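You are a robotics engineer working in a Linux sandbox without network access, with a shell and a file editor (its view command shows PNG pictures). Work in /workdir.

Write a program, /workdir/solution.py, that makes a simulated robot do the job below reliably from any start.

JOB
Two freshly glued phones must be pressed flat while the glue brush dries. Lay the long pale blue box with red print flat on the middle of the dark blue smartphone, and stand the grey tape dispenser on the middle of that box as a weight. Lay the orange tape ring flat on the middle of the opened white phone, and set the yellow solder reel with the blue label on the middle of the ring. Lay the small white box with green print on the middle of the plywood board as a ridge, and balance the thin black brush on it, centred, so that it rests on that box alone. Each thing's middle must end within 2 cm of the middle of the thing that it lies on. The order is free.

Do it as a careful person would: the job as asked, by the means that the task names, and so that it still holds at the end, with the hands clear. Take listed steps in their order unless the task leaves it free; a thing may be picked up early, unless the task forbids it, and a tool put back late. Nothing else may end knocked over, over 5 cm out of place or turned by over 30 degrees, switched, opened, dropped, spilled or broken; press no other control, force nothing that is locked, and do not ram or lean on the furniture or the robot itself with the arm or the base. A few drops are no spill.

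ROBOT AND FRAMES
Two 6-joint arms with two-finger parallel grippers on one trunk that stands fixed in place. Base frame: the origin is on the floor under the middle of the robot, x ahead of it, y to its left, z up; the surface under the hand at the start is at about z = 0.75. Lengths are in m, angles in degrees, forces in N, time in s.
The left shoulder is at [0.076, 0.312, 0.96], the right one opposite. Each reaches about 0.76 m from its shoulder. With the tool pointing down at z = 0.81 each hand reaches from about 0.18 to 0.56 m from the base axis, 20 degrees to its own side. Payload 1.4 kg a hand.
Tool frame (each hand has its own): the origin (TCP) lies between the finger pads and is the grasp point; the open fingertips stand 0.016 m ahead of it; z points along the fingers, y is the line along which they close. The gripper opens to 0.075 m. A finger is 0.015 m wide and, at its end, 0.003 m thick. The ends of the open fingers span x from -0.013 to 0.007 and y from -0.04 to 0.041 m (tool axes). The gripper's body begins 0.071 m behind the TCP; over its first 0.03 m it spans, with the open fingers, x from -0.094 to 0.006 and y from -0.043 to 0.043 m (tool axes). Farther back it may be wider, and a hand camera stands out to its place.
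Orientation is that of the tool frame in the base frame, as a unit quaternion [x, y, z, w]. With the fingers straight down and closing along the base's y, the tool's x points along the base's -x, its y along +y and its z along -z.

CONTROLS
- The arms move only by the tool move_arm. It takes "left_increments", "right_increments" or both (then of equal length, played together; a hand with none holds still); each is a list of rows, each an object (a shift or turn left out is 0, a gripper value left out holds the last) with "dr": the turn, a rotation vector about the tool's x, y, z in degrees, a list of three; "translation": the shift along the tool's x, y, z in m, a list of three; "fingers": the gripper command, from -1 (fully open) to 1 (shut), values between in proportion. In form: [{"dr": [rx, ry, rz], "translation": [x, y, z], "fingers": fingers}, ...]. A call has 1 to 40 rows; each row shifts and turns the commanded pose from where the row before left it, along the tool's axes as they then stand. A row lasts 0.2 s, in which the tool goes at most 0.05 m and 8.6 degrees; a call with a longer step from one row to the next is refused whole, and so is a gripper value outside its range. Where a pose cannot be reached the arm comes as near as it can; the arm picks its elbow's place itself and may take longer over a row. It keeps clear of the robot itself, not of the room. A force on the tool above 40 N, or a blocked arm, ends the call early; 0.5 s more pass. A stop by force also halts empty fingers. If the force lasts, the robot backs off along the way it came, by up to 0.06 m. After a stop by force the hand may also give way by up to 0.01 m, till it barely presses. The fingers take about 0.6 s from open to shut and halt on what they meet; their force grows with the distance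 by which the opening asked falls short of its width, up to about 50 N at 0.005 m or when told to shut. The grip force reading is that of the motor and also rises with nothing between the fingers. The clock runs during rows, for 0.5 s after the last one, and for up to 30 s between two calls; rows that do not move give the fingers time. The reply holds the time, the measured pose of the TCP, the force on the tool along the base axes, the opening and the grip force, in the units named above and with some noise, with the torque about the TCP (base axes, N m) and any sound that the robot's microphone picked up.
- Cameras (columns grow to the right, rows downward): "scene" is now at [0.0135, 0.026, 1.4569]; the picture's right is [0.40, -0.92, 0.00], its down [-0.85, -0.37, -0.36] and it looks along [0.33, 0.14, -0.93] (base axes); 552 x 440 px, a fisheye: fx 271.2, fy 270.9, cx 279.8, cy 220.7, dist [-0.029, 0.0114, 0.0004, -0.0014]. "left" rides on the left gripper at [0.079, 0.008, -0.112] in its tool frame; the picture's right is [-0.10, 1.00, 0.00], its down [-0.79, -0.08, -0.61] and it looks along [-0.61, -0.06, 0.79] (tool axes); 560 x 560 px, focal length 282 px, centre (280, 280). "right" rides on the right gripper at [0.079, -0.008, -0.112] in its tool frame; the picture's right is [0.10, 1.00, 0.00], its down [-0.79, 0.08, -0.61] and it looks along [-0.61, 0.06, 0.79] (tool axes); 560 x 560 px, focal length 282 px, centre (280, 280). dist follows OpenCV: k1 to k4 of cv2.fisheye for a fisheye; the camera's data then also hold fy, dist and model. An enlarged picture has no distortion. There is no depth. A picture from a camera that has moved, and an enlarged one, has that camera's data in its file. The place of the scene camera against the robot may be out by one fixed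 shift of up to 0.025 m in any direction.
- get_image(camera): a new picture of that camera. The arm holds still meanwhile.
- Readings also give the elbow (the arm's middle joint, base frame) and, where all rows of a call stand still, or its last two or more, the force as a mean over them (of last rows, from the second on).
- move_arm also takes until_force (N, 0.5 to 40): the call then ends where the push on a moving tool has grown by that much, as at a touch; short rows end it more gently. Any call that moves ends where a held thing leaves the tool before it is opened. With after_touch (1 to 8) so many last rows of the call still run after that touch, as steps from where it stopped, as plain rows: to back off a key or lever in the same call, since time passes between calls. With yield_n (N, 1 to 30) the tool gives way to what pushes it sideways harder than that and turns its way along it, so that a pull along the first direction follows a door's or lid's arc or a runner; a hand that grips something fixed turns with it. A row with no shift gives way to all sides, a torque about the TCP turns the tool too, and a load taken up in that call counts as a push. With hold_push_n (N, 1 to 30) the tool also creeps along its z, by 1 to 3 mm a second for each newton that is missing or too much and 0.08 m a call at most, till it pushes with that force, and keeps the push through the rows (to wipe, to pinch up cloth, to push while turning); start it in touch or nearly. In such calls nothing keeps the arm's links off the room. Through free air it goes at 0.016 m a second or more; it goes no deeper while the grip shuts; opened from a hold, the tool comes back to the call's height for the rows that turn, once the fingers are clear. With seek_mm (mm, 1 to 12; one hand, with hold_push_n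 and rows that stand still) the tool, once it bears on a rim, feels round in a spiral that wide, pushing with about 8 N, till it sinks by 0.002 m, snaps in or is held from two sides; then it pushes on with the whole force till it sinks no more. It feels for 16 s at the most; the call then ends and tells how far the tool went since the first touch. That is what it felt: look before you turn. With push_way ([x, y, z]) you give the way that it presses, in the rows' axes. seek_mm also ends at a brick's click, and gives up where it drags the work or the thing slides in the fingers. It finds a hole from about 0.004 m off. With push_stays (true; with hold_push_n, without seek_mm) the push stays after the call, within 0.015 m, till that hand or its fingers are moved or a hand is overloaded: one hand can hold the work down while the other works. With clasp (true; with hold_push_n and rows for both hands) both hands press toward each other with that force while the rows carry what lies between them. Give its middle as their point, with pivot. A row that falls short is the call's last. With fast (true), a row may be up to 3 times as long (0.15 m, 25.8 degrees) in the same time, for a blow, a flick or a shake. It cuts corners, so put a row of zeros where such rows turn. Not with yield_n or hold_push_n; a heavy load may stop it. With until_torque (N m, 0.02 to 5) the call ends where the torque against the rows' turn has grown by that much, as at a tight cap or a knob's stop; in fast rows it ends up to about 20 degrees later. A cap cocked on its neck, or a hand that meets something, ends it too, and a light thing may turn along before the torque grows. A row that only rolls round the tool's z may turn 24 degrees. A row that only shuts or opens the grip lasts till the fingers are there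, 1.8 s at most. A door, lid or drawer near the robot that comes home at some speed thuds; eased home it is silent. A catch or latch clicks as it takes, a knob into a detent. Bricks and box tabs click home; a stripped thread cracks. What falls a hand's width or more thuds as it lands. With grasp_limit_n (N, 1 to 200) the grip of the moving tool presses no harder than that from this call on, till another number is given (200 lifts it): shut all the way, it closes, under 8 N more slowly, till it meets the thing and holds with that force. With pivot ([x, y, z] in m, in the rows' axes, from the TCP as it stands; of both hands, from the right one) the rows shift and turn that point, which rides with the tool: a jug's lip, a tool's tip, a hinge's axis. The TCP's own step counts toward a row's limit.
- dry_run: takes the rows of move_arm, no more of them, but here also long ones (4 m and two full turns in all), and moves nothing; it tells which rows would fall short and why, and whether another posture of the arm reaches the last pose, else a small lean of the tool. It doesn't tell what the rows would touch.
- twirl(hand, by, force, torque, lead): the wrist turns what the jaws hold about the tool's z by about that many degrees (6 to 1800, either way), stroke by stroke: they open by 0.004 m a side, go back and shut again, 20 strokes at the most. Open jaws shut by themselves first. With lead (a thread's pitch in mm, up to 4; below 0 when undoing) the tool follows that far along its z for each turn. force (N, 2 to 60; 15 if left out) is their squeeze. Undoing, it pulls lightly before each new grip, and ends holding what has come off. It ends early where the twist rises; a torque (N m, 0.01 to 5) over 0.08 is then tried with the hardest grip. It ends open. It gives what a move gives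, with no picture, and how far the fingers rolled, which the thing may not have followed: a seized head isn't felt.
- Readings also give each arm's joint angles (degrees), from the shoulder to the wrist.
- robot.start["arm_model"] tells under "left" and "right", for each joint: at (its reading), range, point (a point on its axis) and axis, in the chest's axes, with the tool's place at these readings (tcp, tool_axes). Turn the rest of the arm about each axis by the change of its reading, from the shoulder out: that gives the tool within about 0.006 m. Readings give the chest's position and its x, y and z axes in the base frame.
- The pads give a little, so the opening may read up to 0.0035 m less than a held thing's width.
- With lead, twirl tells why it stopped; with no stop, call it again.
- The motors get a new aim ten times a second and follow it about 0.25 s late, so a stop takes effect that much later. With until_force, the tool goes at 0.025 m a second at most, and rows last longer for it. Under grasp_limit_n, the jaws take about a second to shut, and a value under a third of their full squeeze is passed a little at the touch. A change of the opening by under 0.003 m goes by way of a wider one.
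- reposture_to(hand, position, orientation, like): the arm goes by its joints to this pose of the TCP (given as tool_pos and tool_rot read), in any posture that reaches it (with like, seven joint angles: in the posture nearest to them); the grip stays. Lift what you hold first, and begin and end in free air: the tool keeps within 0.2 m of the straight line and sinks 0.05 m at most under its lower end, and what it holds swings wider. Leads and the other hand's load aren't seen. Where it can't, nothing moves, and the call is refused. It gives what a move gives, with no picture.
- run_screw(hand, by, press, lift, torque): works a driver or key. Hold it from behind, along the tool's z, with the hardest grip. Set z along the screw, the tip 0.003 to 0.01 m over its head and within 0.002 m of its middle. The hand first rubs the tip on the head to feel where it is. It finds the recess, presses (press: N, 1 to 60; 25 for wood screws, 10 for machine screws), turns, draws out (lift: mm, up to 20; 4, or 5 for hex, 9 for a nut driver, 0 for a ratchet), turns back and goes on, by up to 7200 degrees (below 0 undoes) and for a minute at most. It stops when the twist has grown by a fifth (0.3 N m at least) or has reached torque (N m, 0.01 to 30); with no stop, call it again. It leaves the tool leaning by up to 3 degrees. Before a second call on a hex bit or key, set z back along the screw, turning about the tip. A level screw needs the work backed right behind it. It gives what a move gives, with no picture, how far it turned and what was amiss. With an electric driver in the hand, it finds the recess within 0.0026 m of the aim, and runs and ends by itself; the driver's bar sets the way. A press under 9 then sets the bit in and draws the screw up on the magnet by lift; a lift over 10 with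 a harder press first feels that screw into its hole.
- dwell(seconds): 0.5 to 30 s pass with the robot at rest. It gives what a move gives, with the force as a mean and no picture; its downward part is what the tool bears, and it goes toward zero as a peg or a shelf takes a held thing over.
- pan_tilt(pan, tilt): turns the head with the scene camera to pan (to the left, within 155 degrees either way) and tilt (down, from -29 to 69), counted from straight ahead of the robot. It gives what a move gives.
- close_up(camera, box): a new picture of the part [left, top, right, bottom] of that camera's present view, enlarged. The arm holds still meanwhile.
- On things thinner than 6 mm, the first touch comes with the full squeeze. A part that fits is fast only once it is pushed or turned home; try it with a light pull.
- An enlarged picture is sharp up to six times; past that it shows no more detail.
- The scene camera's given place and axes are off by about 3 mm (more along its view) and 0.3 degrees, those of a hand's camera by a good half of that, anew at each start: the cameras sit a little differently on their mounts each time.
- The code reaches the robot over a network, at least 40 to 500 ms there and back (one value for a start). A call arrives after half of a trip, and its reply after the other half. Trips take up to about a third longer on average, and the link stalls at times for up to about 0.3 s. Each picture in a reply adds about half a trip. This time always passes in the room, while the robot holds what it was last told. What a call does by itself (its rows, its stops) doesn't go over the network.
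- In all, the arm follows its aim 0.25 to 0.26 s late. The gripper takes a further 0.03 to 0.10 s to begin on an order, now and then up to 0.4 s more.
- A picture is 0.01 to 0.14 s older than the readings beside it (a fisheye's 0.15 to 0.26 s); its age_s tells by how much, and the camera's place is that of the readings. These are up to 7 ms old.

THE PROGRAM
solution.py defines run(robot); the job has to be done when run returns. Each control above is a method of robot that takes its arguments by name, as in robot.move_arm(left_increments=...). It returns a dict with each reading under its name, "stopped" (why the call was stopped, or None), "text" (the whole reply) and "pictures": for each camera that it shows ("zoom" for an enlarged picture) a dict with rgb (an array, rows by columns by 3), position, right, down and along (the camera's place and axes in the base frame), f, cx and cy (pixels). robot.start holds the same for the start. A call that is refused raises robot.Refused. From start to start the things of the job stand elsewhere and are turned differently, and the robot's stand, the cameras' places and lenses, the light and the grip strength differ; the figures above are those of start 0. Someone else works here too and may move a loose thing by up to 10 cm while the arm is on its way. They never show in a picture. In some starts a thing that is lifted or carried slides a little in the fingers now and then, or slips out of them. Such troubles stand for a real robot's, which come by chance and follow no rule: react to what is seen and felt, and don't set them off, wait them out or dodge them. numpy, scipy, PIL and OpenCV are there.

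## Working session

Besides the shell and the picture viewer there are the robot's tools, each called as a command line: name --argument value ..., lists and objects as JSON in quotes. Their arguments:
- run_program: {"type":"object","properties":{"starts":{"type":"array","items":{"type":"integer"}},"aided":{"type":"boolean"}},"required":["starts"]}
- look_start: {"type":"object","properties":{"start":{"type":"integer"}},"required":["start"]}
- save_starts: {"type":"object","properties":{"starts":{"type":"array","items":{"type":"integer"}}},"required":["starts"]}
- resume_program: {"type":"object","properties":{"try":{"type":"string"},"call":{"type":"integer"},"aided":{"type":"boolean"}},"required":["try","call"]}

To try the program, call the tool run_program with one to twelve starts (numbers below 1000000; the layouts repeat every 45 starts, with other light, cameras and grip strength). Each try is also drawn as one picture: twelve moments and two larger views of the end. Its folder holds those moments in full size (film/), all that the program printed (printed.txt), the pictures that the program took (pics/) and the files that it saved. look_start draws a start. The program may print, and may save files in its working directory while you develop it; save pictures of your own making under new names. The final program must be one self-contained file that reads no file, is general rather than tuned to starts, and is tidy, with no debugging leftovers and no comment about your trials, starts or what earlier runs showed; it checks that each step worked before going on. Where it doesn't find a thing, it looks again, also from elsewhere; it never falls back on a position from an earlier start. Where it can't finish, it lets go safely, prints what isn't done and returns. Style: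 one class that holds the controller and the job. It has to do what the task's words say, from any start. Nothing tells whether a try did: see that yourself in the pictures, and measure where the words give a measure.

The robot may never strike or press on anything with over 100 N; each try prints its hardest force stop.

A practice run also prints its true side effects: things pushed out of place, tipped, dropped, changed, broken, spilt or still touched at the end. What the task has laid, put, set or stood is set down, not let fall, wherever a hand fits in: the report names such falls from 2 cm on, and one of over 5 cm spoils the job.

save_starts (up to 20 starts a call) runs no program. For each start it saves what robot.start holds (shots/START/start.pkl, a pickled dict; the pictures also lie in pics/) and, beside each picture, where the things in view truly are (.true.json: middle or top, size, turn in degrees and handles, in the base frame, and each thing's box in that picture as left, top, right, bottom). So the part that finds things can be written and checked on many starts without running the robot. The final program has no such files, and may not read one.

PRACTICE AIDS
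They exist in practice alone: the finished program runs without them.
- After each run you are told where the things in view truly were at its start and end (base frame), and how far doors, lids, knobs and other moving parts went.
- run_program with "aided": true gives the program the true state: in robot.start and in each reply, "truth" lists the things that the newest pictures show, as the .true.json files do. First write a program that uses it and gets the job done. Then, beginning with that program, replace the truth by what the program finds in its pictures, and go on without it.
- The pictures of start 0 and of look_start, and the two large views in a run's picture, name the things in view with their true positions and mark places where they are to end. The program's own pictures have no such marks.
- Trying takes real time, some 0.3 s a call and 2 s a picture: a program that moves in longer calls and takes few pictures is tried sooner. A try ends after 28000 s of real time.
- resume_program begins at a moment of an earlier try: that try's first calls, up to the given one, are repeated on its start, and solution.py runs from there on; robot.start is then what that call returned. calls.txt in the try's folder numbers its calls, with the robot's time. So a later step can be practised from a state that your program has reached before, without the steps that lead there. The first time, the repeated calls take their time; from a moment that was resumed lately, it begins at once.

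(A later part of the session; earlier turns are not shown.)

run_program --starts '[0,41,8]' --aided true

```text
start 0: the program ran to its end; ended at 186 s after 109 calls; force stops 0; side effects: heat tape tipped; phone was pushed out of place; mid frame was pushed out of place; picture: runs/013_start0/film.png
truly, at the start (base frame, m): blue cable box middle [0.483, 0.219, 0.762], turned 90.0 degrees; blue smartphone middle [0.56, 0.117, 0.754], turned 180.0 degrees; tape dispenser middle [0.426, 0.404, 0.786], turned -180.0 degrees; heat tape roll middle [0.765, 0.092, 0.756], turned 174.0 degrees; opened white phone middle [0.58, -0.1, 0.753], turned 90.0 degrees; small white cable box middle [0.497, -0.13, 0.765], turned 90.0 degrees; plywood work board middle [0.393, 0.001, 0.754], turned 93.0 degrees; black board brush middle [0.437, -0.365, 0.758], turned 180.0 degrees; red screwdriver middle [0.4, 0.511, 0.756], turned 90.0 degrees; phone battery middle [0.58, -0.128, 0.754], turned 91.0 degrees; tweezers leg middle [0.323, -0.45, 0.754], turned to -0.0 degrees (shut 0.0, open 5.0); steel tweezers middle [0.317, -0.44, 0.754], turned 90.0 degrees; pale phone mid-frame middle [0.42, -0.45, 0.753], turned 90.0 degrees
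truly, at the end (base frame, m): blue cable box middle [0.46, 0.227, 0.762], turned 69.0 degrees; blue smartphone middle [0.495, 0.144, 0.754], turned 156.0 degrees; tape dispenser middle [0.426, 0.404, 0.786], turned -180.0 degrees; heat tape roll middle [0.586, -0.105, 0.762], turned -75.0 degrees; opened white phone middle [0.582, -0.101, 0.753], turned 90.0 degrees; solder reel middle [0.63, -0.231, 0.763], turned 90.0 degrees; small white cable box middle [0.497, -0.13, 0.765], turned 90.0 degrees; plywood work board middle [0.386, 0.0, 0.754], turned 96.0 degrees; black board brush middle [0.437, -0.365, 0.758], turned 180.0 degrees; steel tweezers middle [0.317, -0.44, 0.754], turned 90.0 degrees; tweezers leg middle [0.323, -0.45, 0.754], turned to -0.0 degrees (shut 0.0, open 5.0); red screwdriver middle [0.4, 0.511, 0.756], turned 90.0 degrees; pale phone mid-frame middle [0.42, -0.45, 0.753], turned 90.0 degrees; white adaptor box middle [0.565, -0.55, 0.78], turned 86.0 degrees
truly, parts that move: tweezers leg turns from 0 (shut) to 5 (open) degrees: -0 at the start, -0 to -0 on the way, -0 at the end; far board screw turns from 0 (shut) to 360 (open) degrees: 0 at the start, 0 to 0 on the way, 0 at the end; near board screw turns from 0 (shut) to 360 (open) degrees: 0 at the start, 0 to 0 on the way, 0 at the end
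The job is done.

start 41: the program ran to its end; ended at 118 s after 105 calls; force stops 0; side effects: none; picture: runs/013_start41/film.png
truly, at the start (base frame, m): blue cable box middle [0.38, 0.227, 0.762], turned 90.0 degrees; blue smartphone middle [0.61, 0.168, 0.754], turned -180.0 degrees; tape dispenser middle [0.557, 0.327, 0.786], turned -180.0 degrees; heat tape roll middle [0.697, -0.022, 0.756], turned -7.0 degrees; opened white phone middle [0.63, -0.05, 0.753], turned 90.0 degrees; solder reel middle [0.68, -0.181, 0.763], turned 90.0 degrees; small white cable box middle [0.487, -0.199, 0.765], turned 90.0 degrees; plywood work board middle [0.5, 0.05, 0.754], turned 90.0 degrees; black board brush middle [0.456, -0.277, 0.758], turned -180.0 degrees; steel tweezers middle [0.367, -0.39, 0.754], turned 90.0 degrees; tweezers leg middle [0.373, -0.4, 0.754], turned to -0.0 degrees (shut 0.0, open 5.0); phone battery middle [0.63, -0.078, 0.754], turned 92.0 degrees; pale phone mid-frame middle [0.47, -0.4, 0.753], turned 90.0 degrees; dark phone mid-frame middle [0.74, 0.295, 0.753], turned 82.0 degrees
truly, at the end (base frame, m): blue cable box middle [0.38, 0.227, 0.762], turned 90.0 degrees; blue smartphone middle [0.61, 0.168, 0.754], turned -180.0 degrees; tape dispenser middle [0.557, 0.327, 0.786], turned -180.0 degrees; heat tape roll middle [0.697, -0.022, 0.756], turned -7.0 degrees; opened white phone middle [0.63, -0.05, 0.753], turned 90.0 degrees; solder reel middle [0.68, -0.181, 0.763], turned 90.0 degrees; small white cable box middle [0.487, -0.199, 0.765], turned 90.0 degrees; plywood work board middle [0.5, 0.05, 0.754], turned 90.0 degrees; black board brush middle [0.456, -0.277, 0.758], turned -180.0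 degrees; steel tweezers middle [0.367, -0.39, 0.754], turned 90.0 degrees; tweezers leg middle [0.373, -0.4, 0.754], turned to -0.0 degrees (shut 0.0, open 5.0); pale phone mid-frame middle [0.47, -0.4, 0.753], turned 90.0 degrees; red screwdriver middle [0.45, 0.561, 0.756], turned 90.0 degrees; white adaptor box middle [0.615, -0.5, 0.78], turned 86.0 degrees
truly, parts that move: tweezers leg turns from 0 (shut) to 5 (open) degrees: -0 at the start, -0 to -0 on the way, -0 at the end; phone power key slides from 0 (shut) to 1 (open) mm: -0 at the start, -0 to -0 on the way, -0 at the end; near board screw turns from 0 (shut) to 360 (open) degrees: 0 at the start, 0 to 0 on the way, 0 at the end; far board screw turns from 0 (shut) to 360 (open) degrees: 0 at the start, 0 to 0 on the way, 0 at the end
Trouble with the ring: the ring is out of reach.
Trouble with the ring: no hand can bring the ring to its place.
Trouble with the ring: no hand can bring the ring to its place.
Trouble with the ring: no hand can bring the ring to its place.
Trouble with the ring: no hand can bring the ring to its place.
Trouble with the ring: no hand can bring the ring to its place.
Trouble with the ring: no hand can bring the ring to its place.
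Not done: the ring is not on the middle of the white phone.

start 8: the program ran to its end; ended at 150 s after 111 calls; force stops 0; side effects: none; picture: runs/013_start8/film.png
truly, at the start (base frame, m): blue cable box middle [0.445, 0.163, 0.762], turned 90.0 degrees; blue smartphone middle [0.61, 0.067, 0.754], turned 180.0 degrees; tape dispenser middle [0.568, 0.36, 0.791], turned -180.0 degrees; heat tape roll middle [0.715, 0.072, 0.756], turned 156.0 degrees; opened white phone middle [0.63, -0.15, 0.753], turned 90.0 degrees; solder reel middle [0.68, -0.281, 0.763], turned 90.0 degrees; small white cable box middle [0.457, -0.269, 0.765], turned 90.0 degrees; plywood work board middle [0.408, -0.064, 0.754], turned -83.0 degrees; black board brush middle [0.542, -0.4, 0.758], turned 180.0 degrees; red screwdriver middle [0.45, 0.461, 0.756], turned 90.0 degrees; dark phone mid-frame middle [0.74, 0.195, 0.753], turned 82.0 degrees; phone battery middle [0.63, -0.178, 0.754], turned 91.0 degrees; steel tweezers middle [0.367, -0.49, 0.754], turned 90.0 degrees; tweezers leg middle [0.373, -0.5, 0.754], turned to -0.0 degrees (shut 0.0, open 5.0)
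truly, at the end (base frame, m): blue cable box middle [0.445, 0.163, 0.762], turned 90.0 degrees; blue smartphone middle [0.602, 0.068, 0.754], turned -176.0 degrees; tape dispenser middle [0.568, 0.36, 0.791], turned -180.0 degrees; heat tape roll middle [0.633, -0.148, 0.762], turned 153.0 degrees; opened white phone middle [0.63, -0.15, 0.753], turned 90.0 degrees; solder reel middle [0.68, -0.281, 0.763], turned 90.0 degrees; small white cable box middle [0.457, -0.269, 0.765], turned 90.0 degrees; plywood work board middle [0.408, -0.064, 0.754], turned -83.0 degrees; black board brush middle [0.542, -0.4, 0.758], turned 180.0 degrees; steel tweezers middle [0.367, -0.49, 0.754], turned 90.0 degrees; tweezers leg middle [0.373, -0.5, 0.754], turned to -0.0 degrees (shut 0.0, open 5.0); red screwdriver middle [0.45, 0.461, 0.756], turned 90.0 degrees; pale phone mid-frame middle [0.47, -0.5, 0.753], turned 90.0 degrees
truly, parts that move: tweezers leg turns from 0 (shut) to 5 (open) degrees: -0 at the start, -0 to -0 on the way, -0 at the end; phone power key slides from 0 (shut) to 1 (open) mm: -0 at the start, -0 to -0 on the way, -0 at the end; phone quieter key slides from 0 (shut) to 1 (open) mm: -0 at the start, -0 to -0 on the way, -0 at the end; phone louder key slides from 0 (shut) to 1 (open) mm: -0 at the start, -0 to -0 on the way, -0 at the end; far board screw turns from 0 (shut) to 360 (open) degrees: 0 at the start, 0 to 0 on the way, 0 at the end
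The job is done.
```

```bash
cd /workdir && cat runs/013_start0/dbg.txt | cut -c1-230 | head -70; echo; head -24 runs/013_start41/dbg.txt | cut -c1-230; echo; head -32 runs/013_start8/dbg.txt | cut -c1-230
```

```text
  2   3.9     go right [240 -360 1000 -11 0 0] off [-4 -2 -3 -0 -1 -0] calls 2 slack 0.5 F [-1.2  2.2 -1.9]
 10   5.4 SURVEY drop 11 real 42 dispenser [428 394 750 0]; reel [618 -243 750 0]; blue box [486 209 750 91]; white box [500 -141 750 91]; smartphone [561 107 750 91]; white phone [582 -111 750 91]; board [392 -11 750 93]; ring [7
 10   5.4    errs dispenser(0 1) reel(-14 -1) blue box(1 1) white box(1 -0) smartphone(-1 2) white phone(0 0) board(-3 -1) ring(2 0) brush(-3 -1) TRUE {}
 10   5.4    miss {} missing []
 10   5.4 ADVANCE ring [769 81 750 177]
 10   5.4   slide left [-133.7   41.4]
 11  31.5     fingers 0 -> 0.1 8.8 [-0 0 0 0 0 -0]
 15  38.4     go left [745 85 860 -107 0 58] off [-1 -2 -5 -1 -0 0] calls 4 slack 0.7 F [ 4.3 -2.4  1.3]
 16  38.4   look left 127 0 [ 0.3 -2.7  1.2] [ -5.2 -16.6  10. ] DIFFER
 16  38.4    track ring True stay 1.85 seen 1.00 best 1.85 [0 1 0 0]   (2 0)
 17  41.4     go left [755 82 790 -107 0 58] off [0 2 -0 0 0 0] calls 1 slack 0.0 F [11.  -4.  -2.8]
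 18  41.4   look left 84 84 [ 0.2 -3.3  1.1] [ -4.3 -16.7  10.6] 
 18  41.4    track ring True stay 1.78 seen 0.63 best 1.78 [0 1 0 -3]   (2 0)
 19  44.2     go left [755 82 790 -107 0 58] off [2 1 1 -0 0 -0] calls 1 slack -0.0 F [-3.5  0.1  2.2]
 19  44.2   slide left [-133.7   41.4]
 21  47.2     go left [755 82 770 -107 0 58] off [1 0 -1 -0 -0 1] calls 2 slack -0.1 F [ 8.1 -3.3 -2.4]
 22  49.2     press [-1 -1 -1 0 0 2] F [ 5.8 -2.8  0.2]
 23  54.8     press [-130 43 -7 3 2 4] F [ 5.9 -0.5 -0.4]
 25  57.5     go left [624 124 802 -104 2 64] off [-3 0 -3 -1 -1 -1] calls 2 slack 2.5 F [ 4.3 -0.7 -5.9]
 26  58.9     go left [622 125 853 -105 1 63] off [1 -1 2 -0 -0 1] calls 1 slack 2.4 F [-0.7  1.  -1.5]
 29  66.7     go left [220 480 1000 29 0 0] off [0 -3 1 0 1 -1] calls 3 slack 0.5 F [-4.2 -5.3 -4. ]
 35  66.7    track blue box True stay 1.00 seen 1.00 best 1.06 [0 7 0 1] MOVED [-14 5 0 -14] search 1.89 1.00 [-14 5 0 -14] (1 1)
 35  66.7    track ring True stay 0.33 seen 0.97 best 0.34 [-4 2 0 0] MOVED [135 -22 0 93] search 1.86 1.00 [135 -22 0 93] (2 0)
 35  66.7    track smartphone True stay 0.29 seen 1.00 best 0.44 [-10 10 0 2] MOVED [-49 21 0 157] search 1.65 0.74 [-49 21 0 157] (-2 -3)
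 35  66.7 SURVEY drop 11 real 102 dispenser [428 394 750 0]; reel [618 -243 750 0]; blue box [472 214 750 77]; white box [500 -141 750 91]; smartphone [513 128 750 248]; white phone [582 -111 750 91]; board [392 -11 750 93]; ring 
 35  66.7    errs dispenser(0 1) reel(-14 -1) blue box(1 1) white box(1 0) smartphone(-2 -3) white phone(0 0) board(-3 -1) ring(2 0) brush(-3 -1) TRUE {}
 35  66.7    miss {} missing []
 35  66.7 ADVANCE ring [770 100 750 270]
 35  66.7   slide left [-140.     1.8]
 36  75.8     fingers 0 -> 0.1 9.7 [1 1 -0 -0 0 0]
 39  83.6     go left [746 104 860 -106 0 58] off [-1 -7 0 -1 -0 -1] calls 3 slack 0.7 F [-13.4   3.5   2.4]
 40  83.6   look left 121 120 [ 0.4 -2.7  1.1] [ -5.1 -16.1   9.8] 
 40  83.6    track ring True stay 1.83 seen 1.00 best 1.83 [0 1 0 3]   (2 0)
 44  89.6     go left [756 101 790 -106 0 58] off [-3 1 -9 -0 -0 -1] calls 4 slack 0.2 F [ 3.5 -1.3 -1.2]
 45  89.6   look left 78 77 [ 0.5 -2.7  1.2] [ -5.  -14.4   8.1] 
 45  89.6    track ring True stay 1.75 seen 0.53 best 1.75 [0 1 0 0]   (2 0)
 49  95.6     go left [756 101 790 -106 0 58] off [2 -1 7 0 0 0] calls 4 slack 0.2 F [-7.   3.   1.9]
 49  95.6   slide left [-140.     1.8]
 52  99.2     go left [756 101 770 -106 0 58] off [-1 -0 -1 0 -0 0] calls 3 slack 0.1 F [0.1 0.4 0.8]
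 53 101.2     press [-1 0 -3 0 0 2] F [-2.2  1.5  2.8]
 54 106.8     press [-139 5 -10 0 0 3] F [ 5.7 -0.7 -1.3]
 57 110.5     go left [616 106 796 -105 0 63] off [1 -2 4 0 0 1] calls 3 slack 2.6 F [-0.2 -1.3  0.1]
 59 113.0     go left [617 104 852 -105 1 63] off [-0 1 -1 -0 0 -0] calls 2 slack 2.6 F [ 2.1 -0.9 -2. ]
 62 120.8     go left [220 480 1000 29 0 0] off [-1 -1 0 0 1 -0] calls 3 slack 0.5 F [ 0.2 -0.7 -0.2]
 68 120.8    track blue box True stay 0.73 seen 1.00 best 1.92 [-9 3 0 -8] MOVED [-9 3 0 -8]  (1 1)
 68 120.8    track ring True stay 0.25 seen 1.00 best 0.32 [2 6 0 -20] MOVED [53 41 0 0] search 1.86 1.00 [53 41 0 0] (2 1)
 68 120.8    track smartphone True stay 1.09 seen 0.76 best 1.41 [-10 1 0 -5] MOVED [-17 3 0 -182] search 1.63 0.55 [-17 3 0 -182] (-1 -2)
 68 120.8    track board True stay 1.39 seen 0.95 best 1.67 [-7 -1 0 3] MOVED [-7 -1 0 3]  (-2 -1)
 68 120.8 SURVEY drop 11 real 155 dispenser [428 394 750 0]; reel [618 -243 750 0]; blue box [463 217 750 68]; white box [500 -141 750 91]; smartphone [496 131 750 65]; white phone [582 -111 750 91]; board [386 -12 750 96]; ring [
 68 120.8    errs dispenser(0 1) reel(-14 -1) blue box(1 1) white box(1 0) smartphone(-1 -2) white phone(0 0) board(-2 -1) ring(2 1) brush(-3 -1) TRUE {}
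 68 120.8    miss {} missing []
 68 120.8 ADVANCE ring [683 143 750 270]
 68 120.8   plan ring white phone 0.81 left [674 146 767 340 45 0]
 69 127.9     fingers 72 -> 72.0 0.0 [-0 -0 0 0 -0 -0]
 73 134.8     go left [674 146 857 -20 45 0] off [3 -1 6 -0 1 0] calls 4 slack 0.8 F [ 2.3 -0.7  1.8]
 74 134.8   look left 177 178 [ 1.1 -2.8  1.4] [  0.4 -12.5   7.5] 
 74 134.8    track ring True stay 1.86 seen 1.00 best 1.86 [-0 0 0 -3]   (2 1)
 74 134.8   plan ring white phone 0.58 left [674 146 767 340 45 0]
 75 138.1     go left [674 146 796 -20 45 0] off [1 1 -1 -0 -0 0] calls 1 slack 1.5 F [-8.4  1.9  2. ]
 76 138.1   look left 84 104 [ 0.8 -1.7  1.3] [  1.4 -12.3   5.8] 
 76 138.1    track ring True stay 1.74 seen 1.00 best 1.74 [-2 1 0 -3]   (2 1)
 76 138.1   plan ring white phone 0.50 left [674 146 767 340 45 0]
 77 141.0     go left [674 146 769 340 45 0] off [1 -2 0 -0 -0 -0] calls 1 slack 1.8 F [-0.4 -0.8  0.2]
 78 143.0     press [6 -1 -4 -0 3 1] F [ 7.1 -0.7  0.9]
 79 149.0     fingers 0 -> 51.8 17.7 [1 1 -0 0 0 0]
 83 154.5     go left [681 144 786 -20 48 1] off [0 -1 3 0 0 -0] calls 3 slack 2.0 F [ 6.9 -0.7 -2.8]
 86 159.5     go left [580 -110 793 -30 48 0] off [1 -0 -1 0 -0 0] calls 3 slack 1.2 F [ 2.  -0.3 -0.5]
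 87 159.5   look left 0 0 [ 0.8 -1.7  1.3] [  1.4 -12.3   5.8] 
 89 162.7     go left [570 -101 832 -29 48 0] off [-1 1 -5 0 -1 0] calls 2 slack 1.7 F [ 3.2 -2.5 -3.7]
 90 162.7   look left 42 42 [ 0.3 -2.6  1.3] [ -1.3 -17.4   6.4] 

  2   3.8     go left [220 480 1000 29 0 0] off [-5 -0 -1 0 0 0] calls 2 slack 0.5 F [-2.5 -3.4 -3. ]
  3   5.7     go right [240 -360 1000 -11 0 0] off [3 -1 2 -0 0 -0] calls 1 slack 0.5 F [ 0.3 -0.4  0.9]
 11   7.1 SURVEY drop 0 real 40 dispenser [542 331 750 2]; reel [657 -179 750 0]; blue box [369 229 750 90]; white box [478 -197 750 91]; smartphone [598 171 750 91]; white phone [621 -47 750 89]; board [490 51 750 90]; ring [687 
 11   7.1    errs dispenser(-5 1) reel(-13 -1) blue box(-1 0) white box(1 -1) smartphone(-2 1) white phone(1 1) board(0 -1) ring(0 1) brush(1 -2) TRUE {}
 11   7.1    miss {} missing []
 11   7.1 ADVANCE ring [687 -19 750 270]
 11   7.1   slide right [  22.2 -138.2]
 12  32.6     fingers 0 -> 0.4 0.2 [-1 0 -0 0 -0 -0]
 15  38.4     go right [678 -26 864 -66 0 44] off [4 0 6 1 1 0] calls 3 slack 0.7 F [-9.7 -3.9  2.3]
 16  38.4   look right 128 123 [ 1.7 -1.9 -0.7] [-15.7   2.1  10.2] 
 16  38.4    track ring True stay 1.90 seen 0.91 best 1.90 [0 1 0 3]   (0 1)
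 17  41.0       text: right hand out of reach, approached as far as the arm can: row 2 (row 2: the arm is stretched; short by 0.001 m and 5.0 degrees)
 18  41.9       text: right hand out of reach, approached as far as the arm can: row 1 (row 1: the arm is stretched; short by 0.002 m and 6.0 degrees)
 19  42.8       text: right hand out of reach, approached as far as the arm can: row 1 (row 1: the arm is stretched; short by 0.003 m and 7.0 degrees)
 20  43.7       text: right hand out of reach, approached as far as the arm can: row 1 (row 1: the arm is stretched; short by 0.003 m and 6.0 degrees)
 21  44.6       text: right hand out of reach, approached as far as the arm can: row 1 (row 1: the arm is stretched; short by 0.003 m and 4.0 degrees)
 22  45.5       text: right hand out of reach, approached as far as the arm can: row 1 (row 1: the arm is stretched; short by 0.003 m and 4.0 degrees)
 23  46.3       text: right hand out of reach, approached as far as the arm can: row 1 (row 1: the arm is stretched; short by 0.003 m and 4.0 degrees)
 23  46.3     go right [675 -21 792 114 0 -50] off [-13 -2 87 -158 12 93] calls 7 slack 1.0 F [-4.7 -1.1  1.8]
 24  46.3   look right 118 0 [ 0.4  2.  -0.8] [-19.9   1.4 -18.4] DIFFER
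 24  46.3    track ring True stay 1.93 seen 0.90 best 1.93 [0 0 0 0]   (0 1)
 25  48.7       text: right hand out of reach, approached as far as the arm can: row 1 (row 1: the arm is stretched; short by 0.002 m and 5.0 degrees)
 26  49.6       text: right hand out of reach, approached as far as the arm can: row 1 (row 1: the arm is stretched; short by 0.002 m and 6.0 degrees)
 27  50.5       text: right hand out of reach, approached as far as the arm can: row 1 (row 1: the arm is stretched; short by 0.004 m and 7.0 degrees)

  2   3.6     go left [220 480 1000 29 0 0] off [-3 -1 -0 0 -0 0] calls 2 slack 0.5 F [ 0.4 -0.1 -0.4]
  3   5.4     go right [240 -360 1000 -11 0 0] off [1 -0 -2 -0 -0 -0] calls 1 slack 0.5 F [ 1.7 -0.8 -0.8]
 11   6.6 SURVEY drop 8 real 41 dispenser [571 359 750 1]; reel [659 -291 750 0]; blue box [439 157 750 89]; white box [449 -278 750 89]; smartphone [604 61 750 270]; white phone [625 -158 750 89]; board [402 -73 750 277]; ring [7
 11   6.6    errs dispenser(9 7) reel(-15 -2) blue box(1 2) white box(-2 -1) smartphone(-0 2) white phone(1 0) board(0 -0) ring(1 0) brush(-2 -2) TRUE {}
 11   6.6    miss {} missing []
 11   6.6 ADVANCE ring [710 64 750 90]
 11   6.6   slide left [-35.5  18.4]
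 12  31.6     fingers 0 -> 0.0 0.1 [0 1 0 0 0 -0]
 15  38.8     go left [689 69 864 -110 0 44] off [2 -3 4 -0 -0 0] calls 3 slack 1.0 F [-6.1  2.5 -0.5]
 16  38.8   look left 144 54 [2.7 3.6 0.2] [ -2.9  -5.  -13.6] DIFFER
 16  38.8    track ring True stay 1.81 seen 1.00 best 1.81 [0 0 0 0]   (1 0)
 17  41.4     go left [699 65 794 -110 0 40] off [-1 -1 -1 -0 -0 -0] calls 1 slack 0.8 F [-4.2  2.7  2.2]
 18  41.4   look left 145 144 [2.6 3.5 0.1] [ -4.4  -6.  -13.8] 
 18  41.4    track ring True stay 1.79 seen 0.71 best 1.79 [0 0 0 -3]   (1 0)
 19  43.8     go left [699 65 794 -110 0 40] off [2 -1 1 -0 0 0] calls 1 slack 0.7 F [-9.3  3.6  0.5]
 19  43.8   slide left [-35.5  18.4]
 21  46.2     go left [699 65 774 -110 0 40] off [0 0 -0 0 0 0] calls 2 slack 0.8 F [-7.1  2.7  2.3]
 22  48.0     press [4 -2 -5 0 0 3] F [ 9.2 -3.9  2. ]
 23  50.0     press [-33 16 -0 -0 -0 3] F [ 5.9 -3.3  1. ]
 25  52.4     go left [670 78 809 -110 0 46] off [-4 3 -8 0 0 -2] calls 2 slack 2.5 F [ 6.2 -2.  -3.1]
 26  53.6     go left [666 81 811 -110 0 44] off [2 -1 2 -0 -0 1] calls 1 slack 2.5 F [ 4.6 -1.9 -3.5]
 29  60.9     go left [220 480 1000 29 0 0] off [-5 -2 -0 1 -0 -0] calls 3 slack 0.3 F [-2.6 -2.4 -4.4]
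 35  60.9    track ring True stay 1.39 seen 0.90 best 1.87 [-6 2 0 3] MOVED [-6 2 0 3]  (0 1)
 35  60.9 SURVEY drop 8 real 88 dispenser [571 359 750 1]; reel [659 -291 750 0]; blue box [439 157 750 89]; white box [449 -278 750 89]; smartphone [604 61 750 270]; white phone [625 -158 750 89]; board [402 -73 750 277]; ring [6
 35  60.9    errs dispenser(9 7) reel(-15 -2) blue box(0 2) white box(-2 -1) smartphone(0 1) white phone(1 0) board(-0 -0) ring(0 1) brush(-2 -2) TRUE {}
 35  60.9    miss {} missing []
 35  60.9 ADVANCE ring [668 84 750 93]
 35  60.9   plan ring white phone inf left [668 95 765 93 -30 -0]
 35  60.9   plan ring white phone 0.11 right [397 -75 777 20 30 0]
 35  60.9   plan ring [402 -73 759 0] 0.34 left [661 88 768 333 40 0]
 36  64.2     fingers 72 -> 71.7 0.1 [0 -0 0 0 0 0]
 39  69.8     go left [652 91 858 -27 40 0] off [-0 -1 -3 -0 -1 0] calls 3 slack 1.1 F [ 4.1 -0.9  0.7]
```

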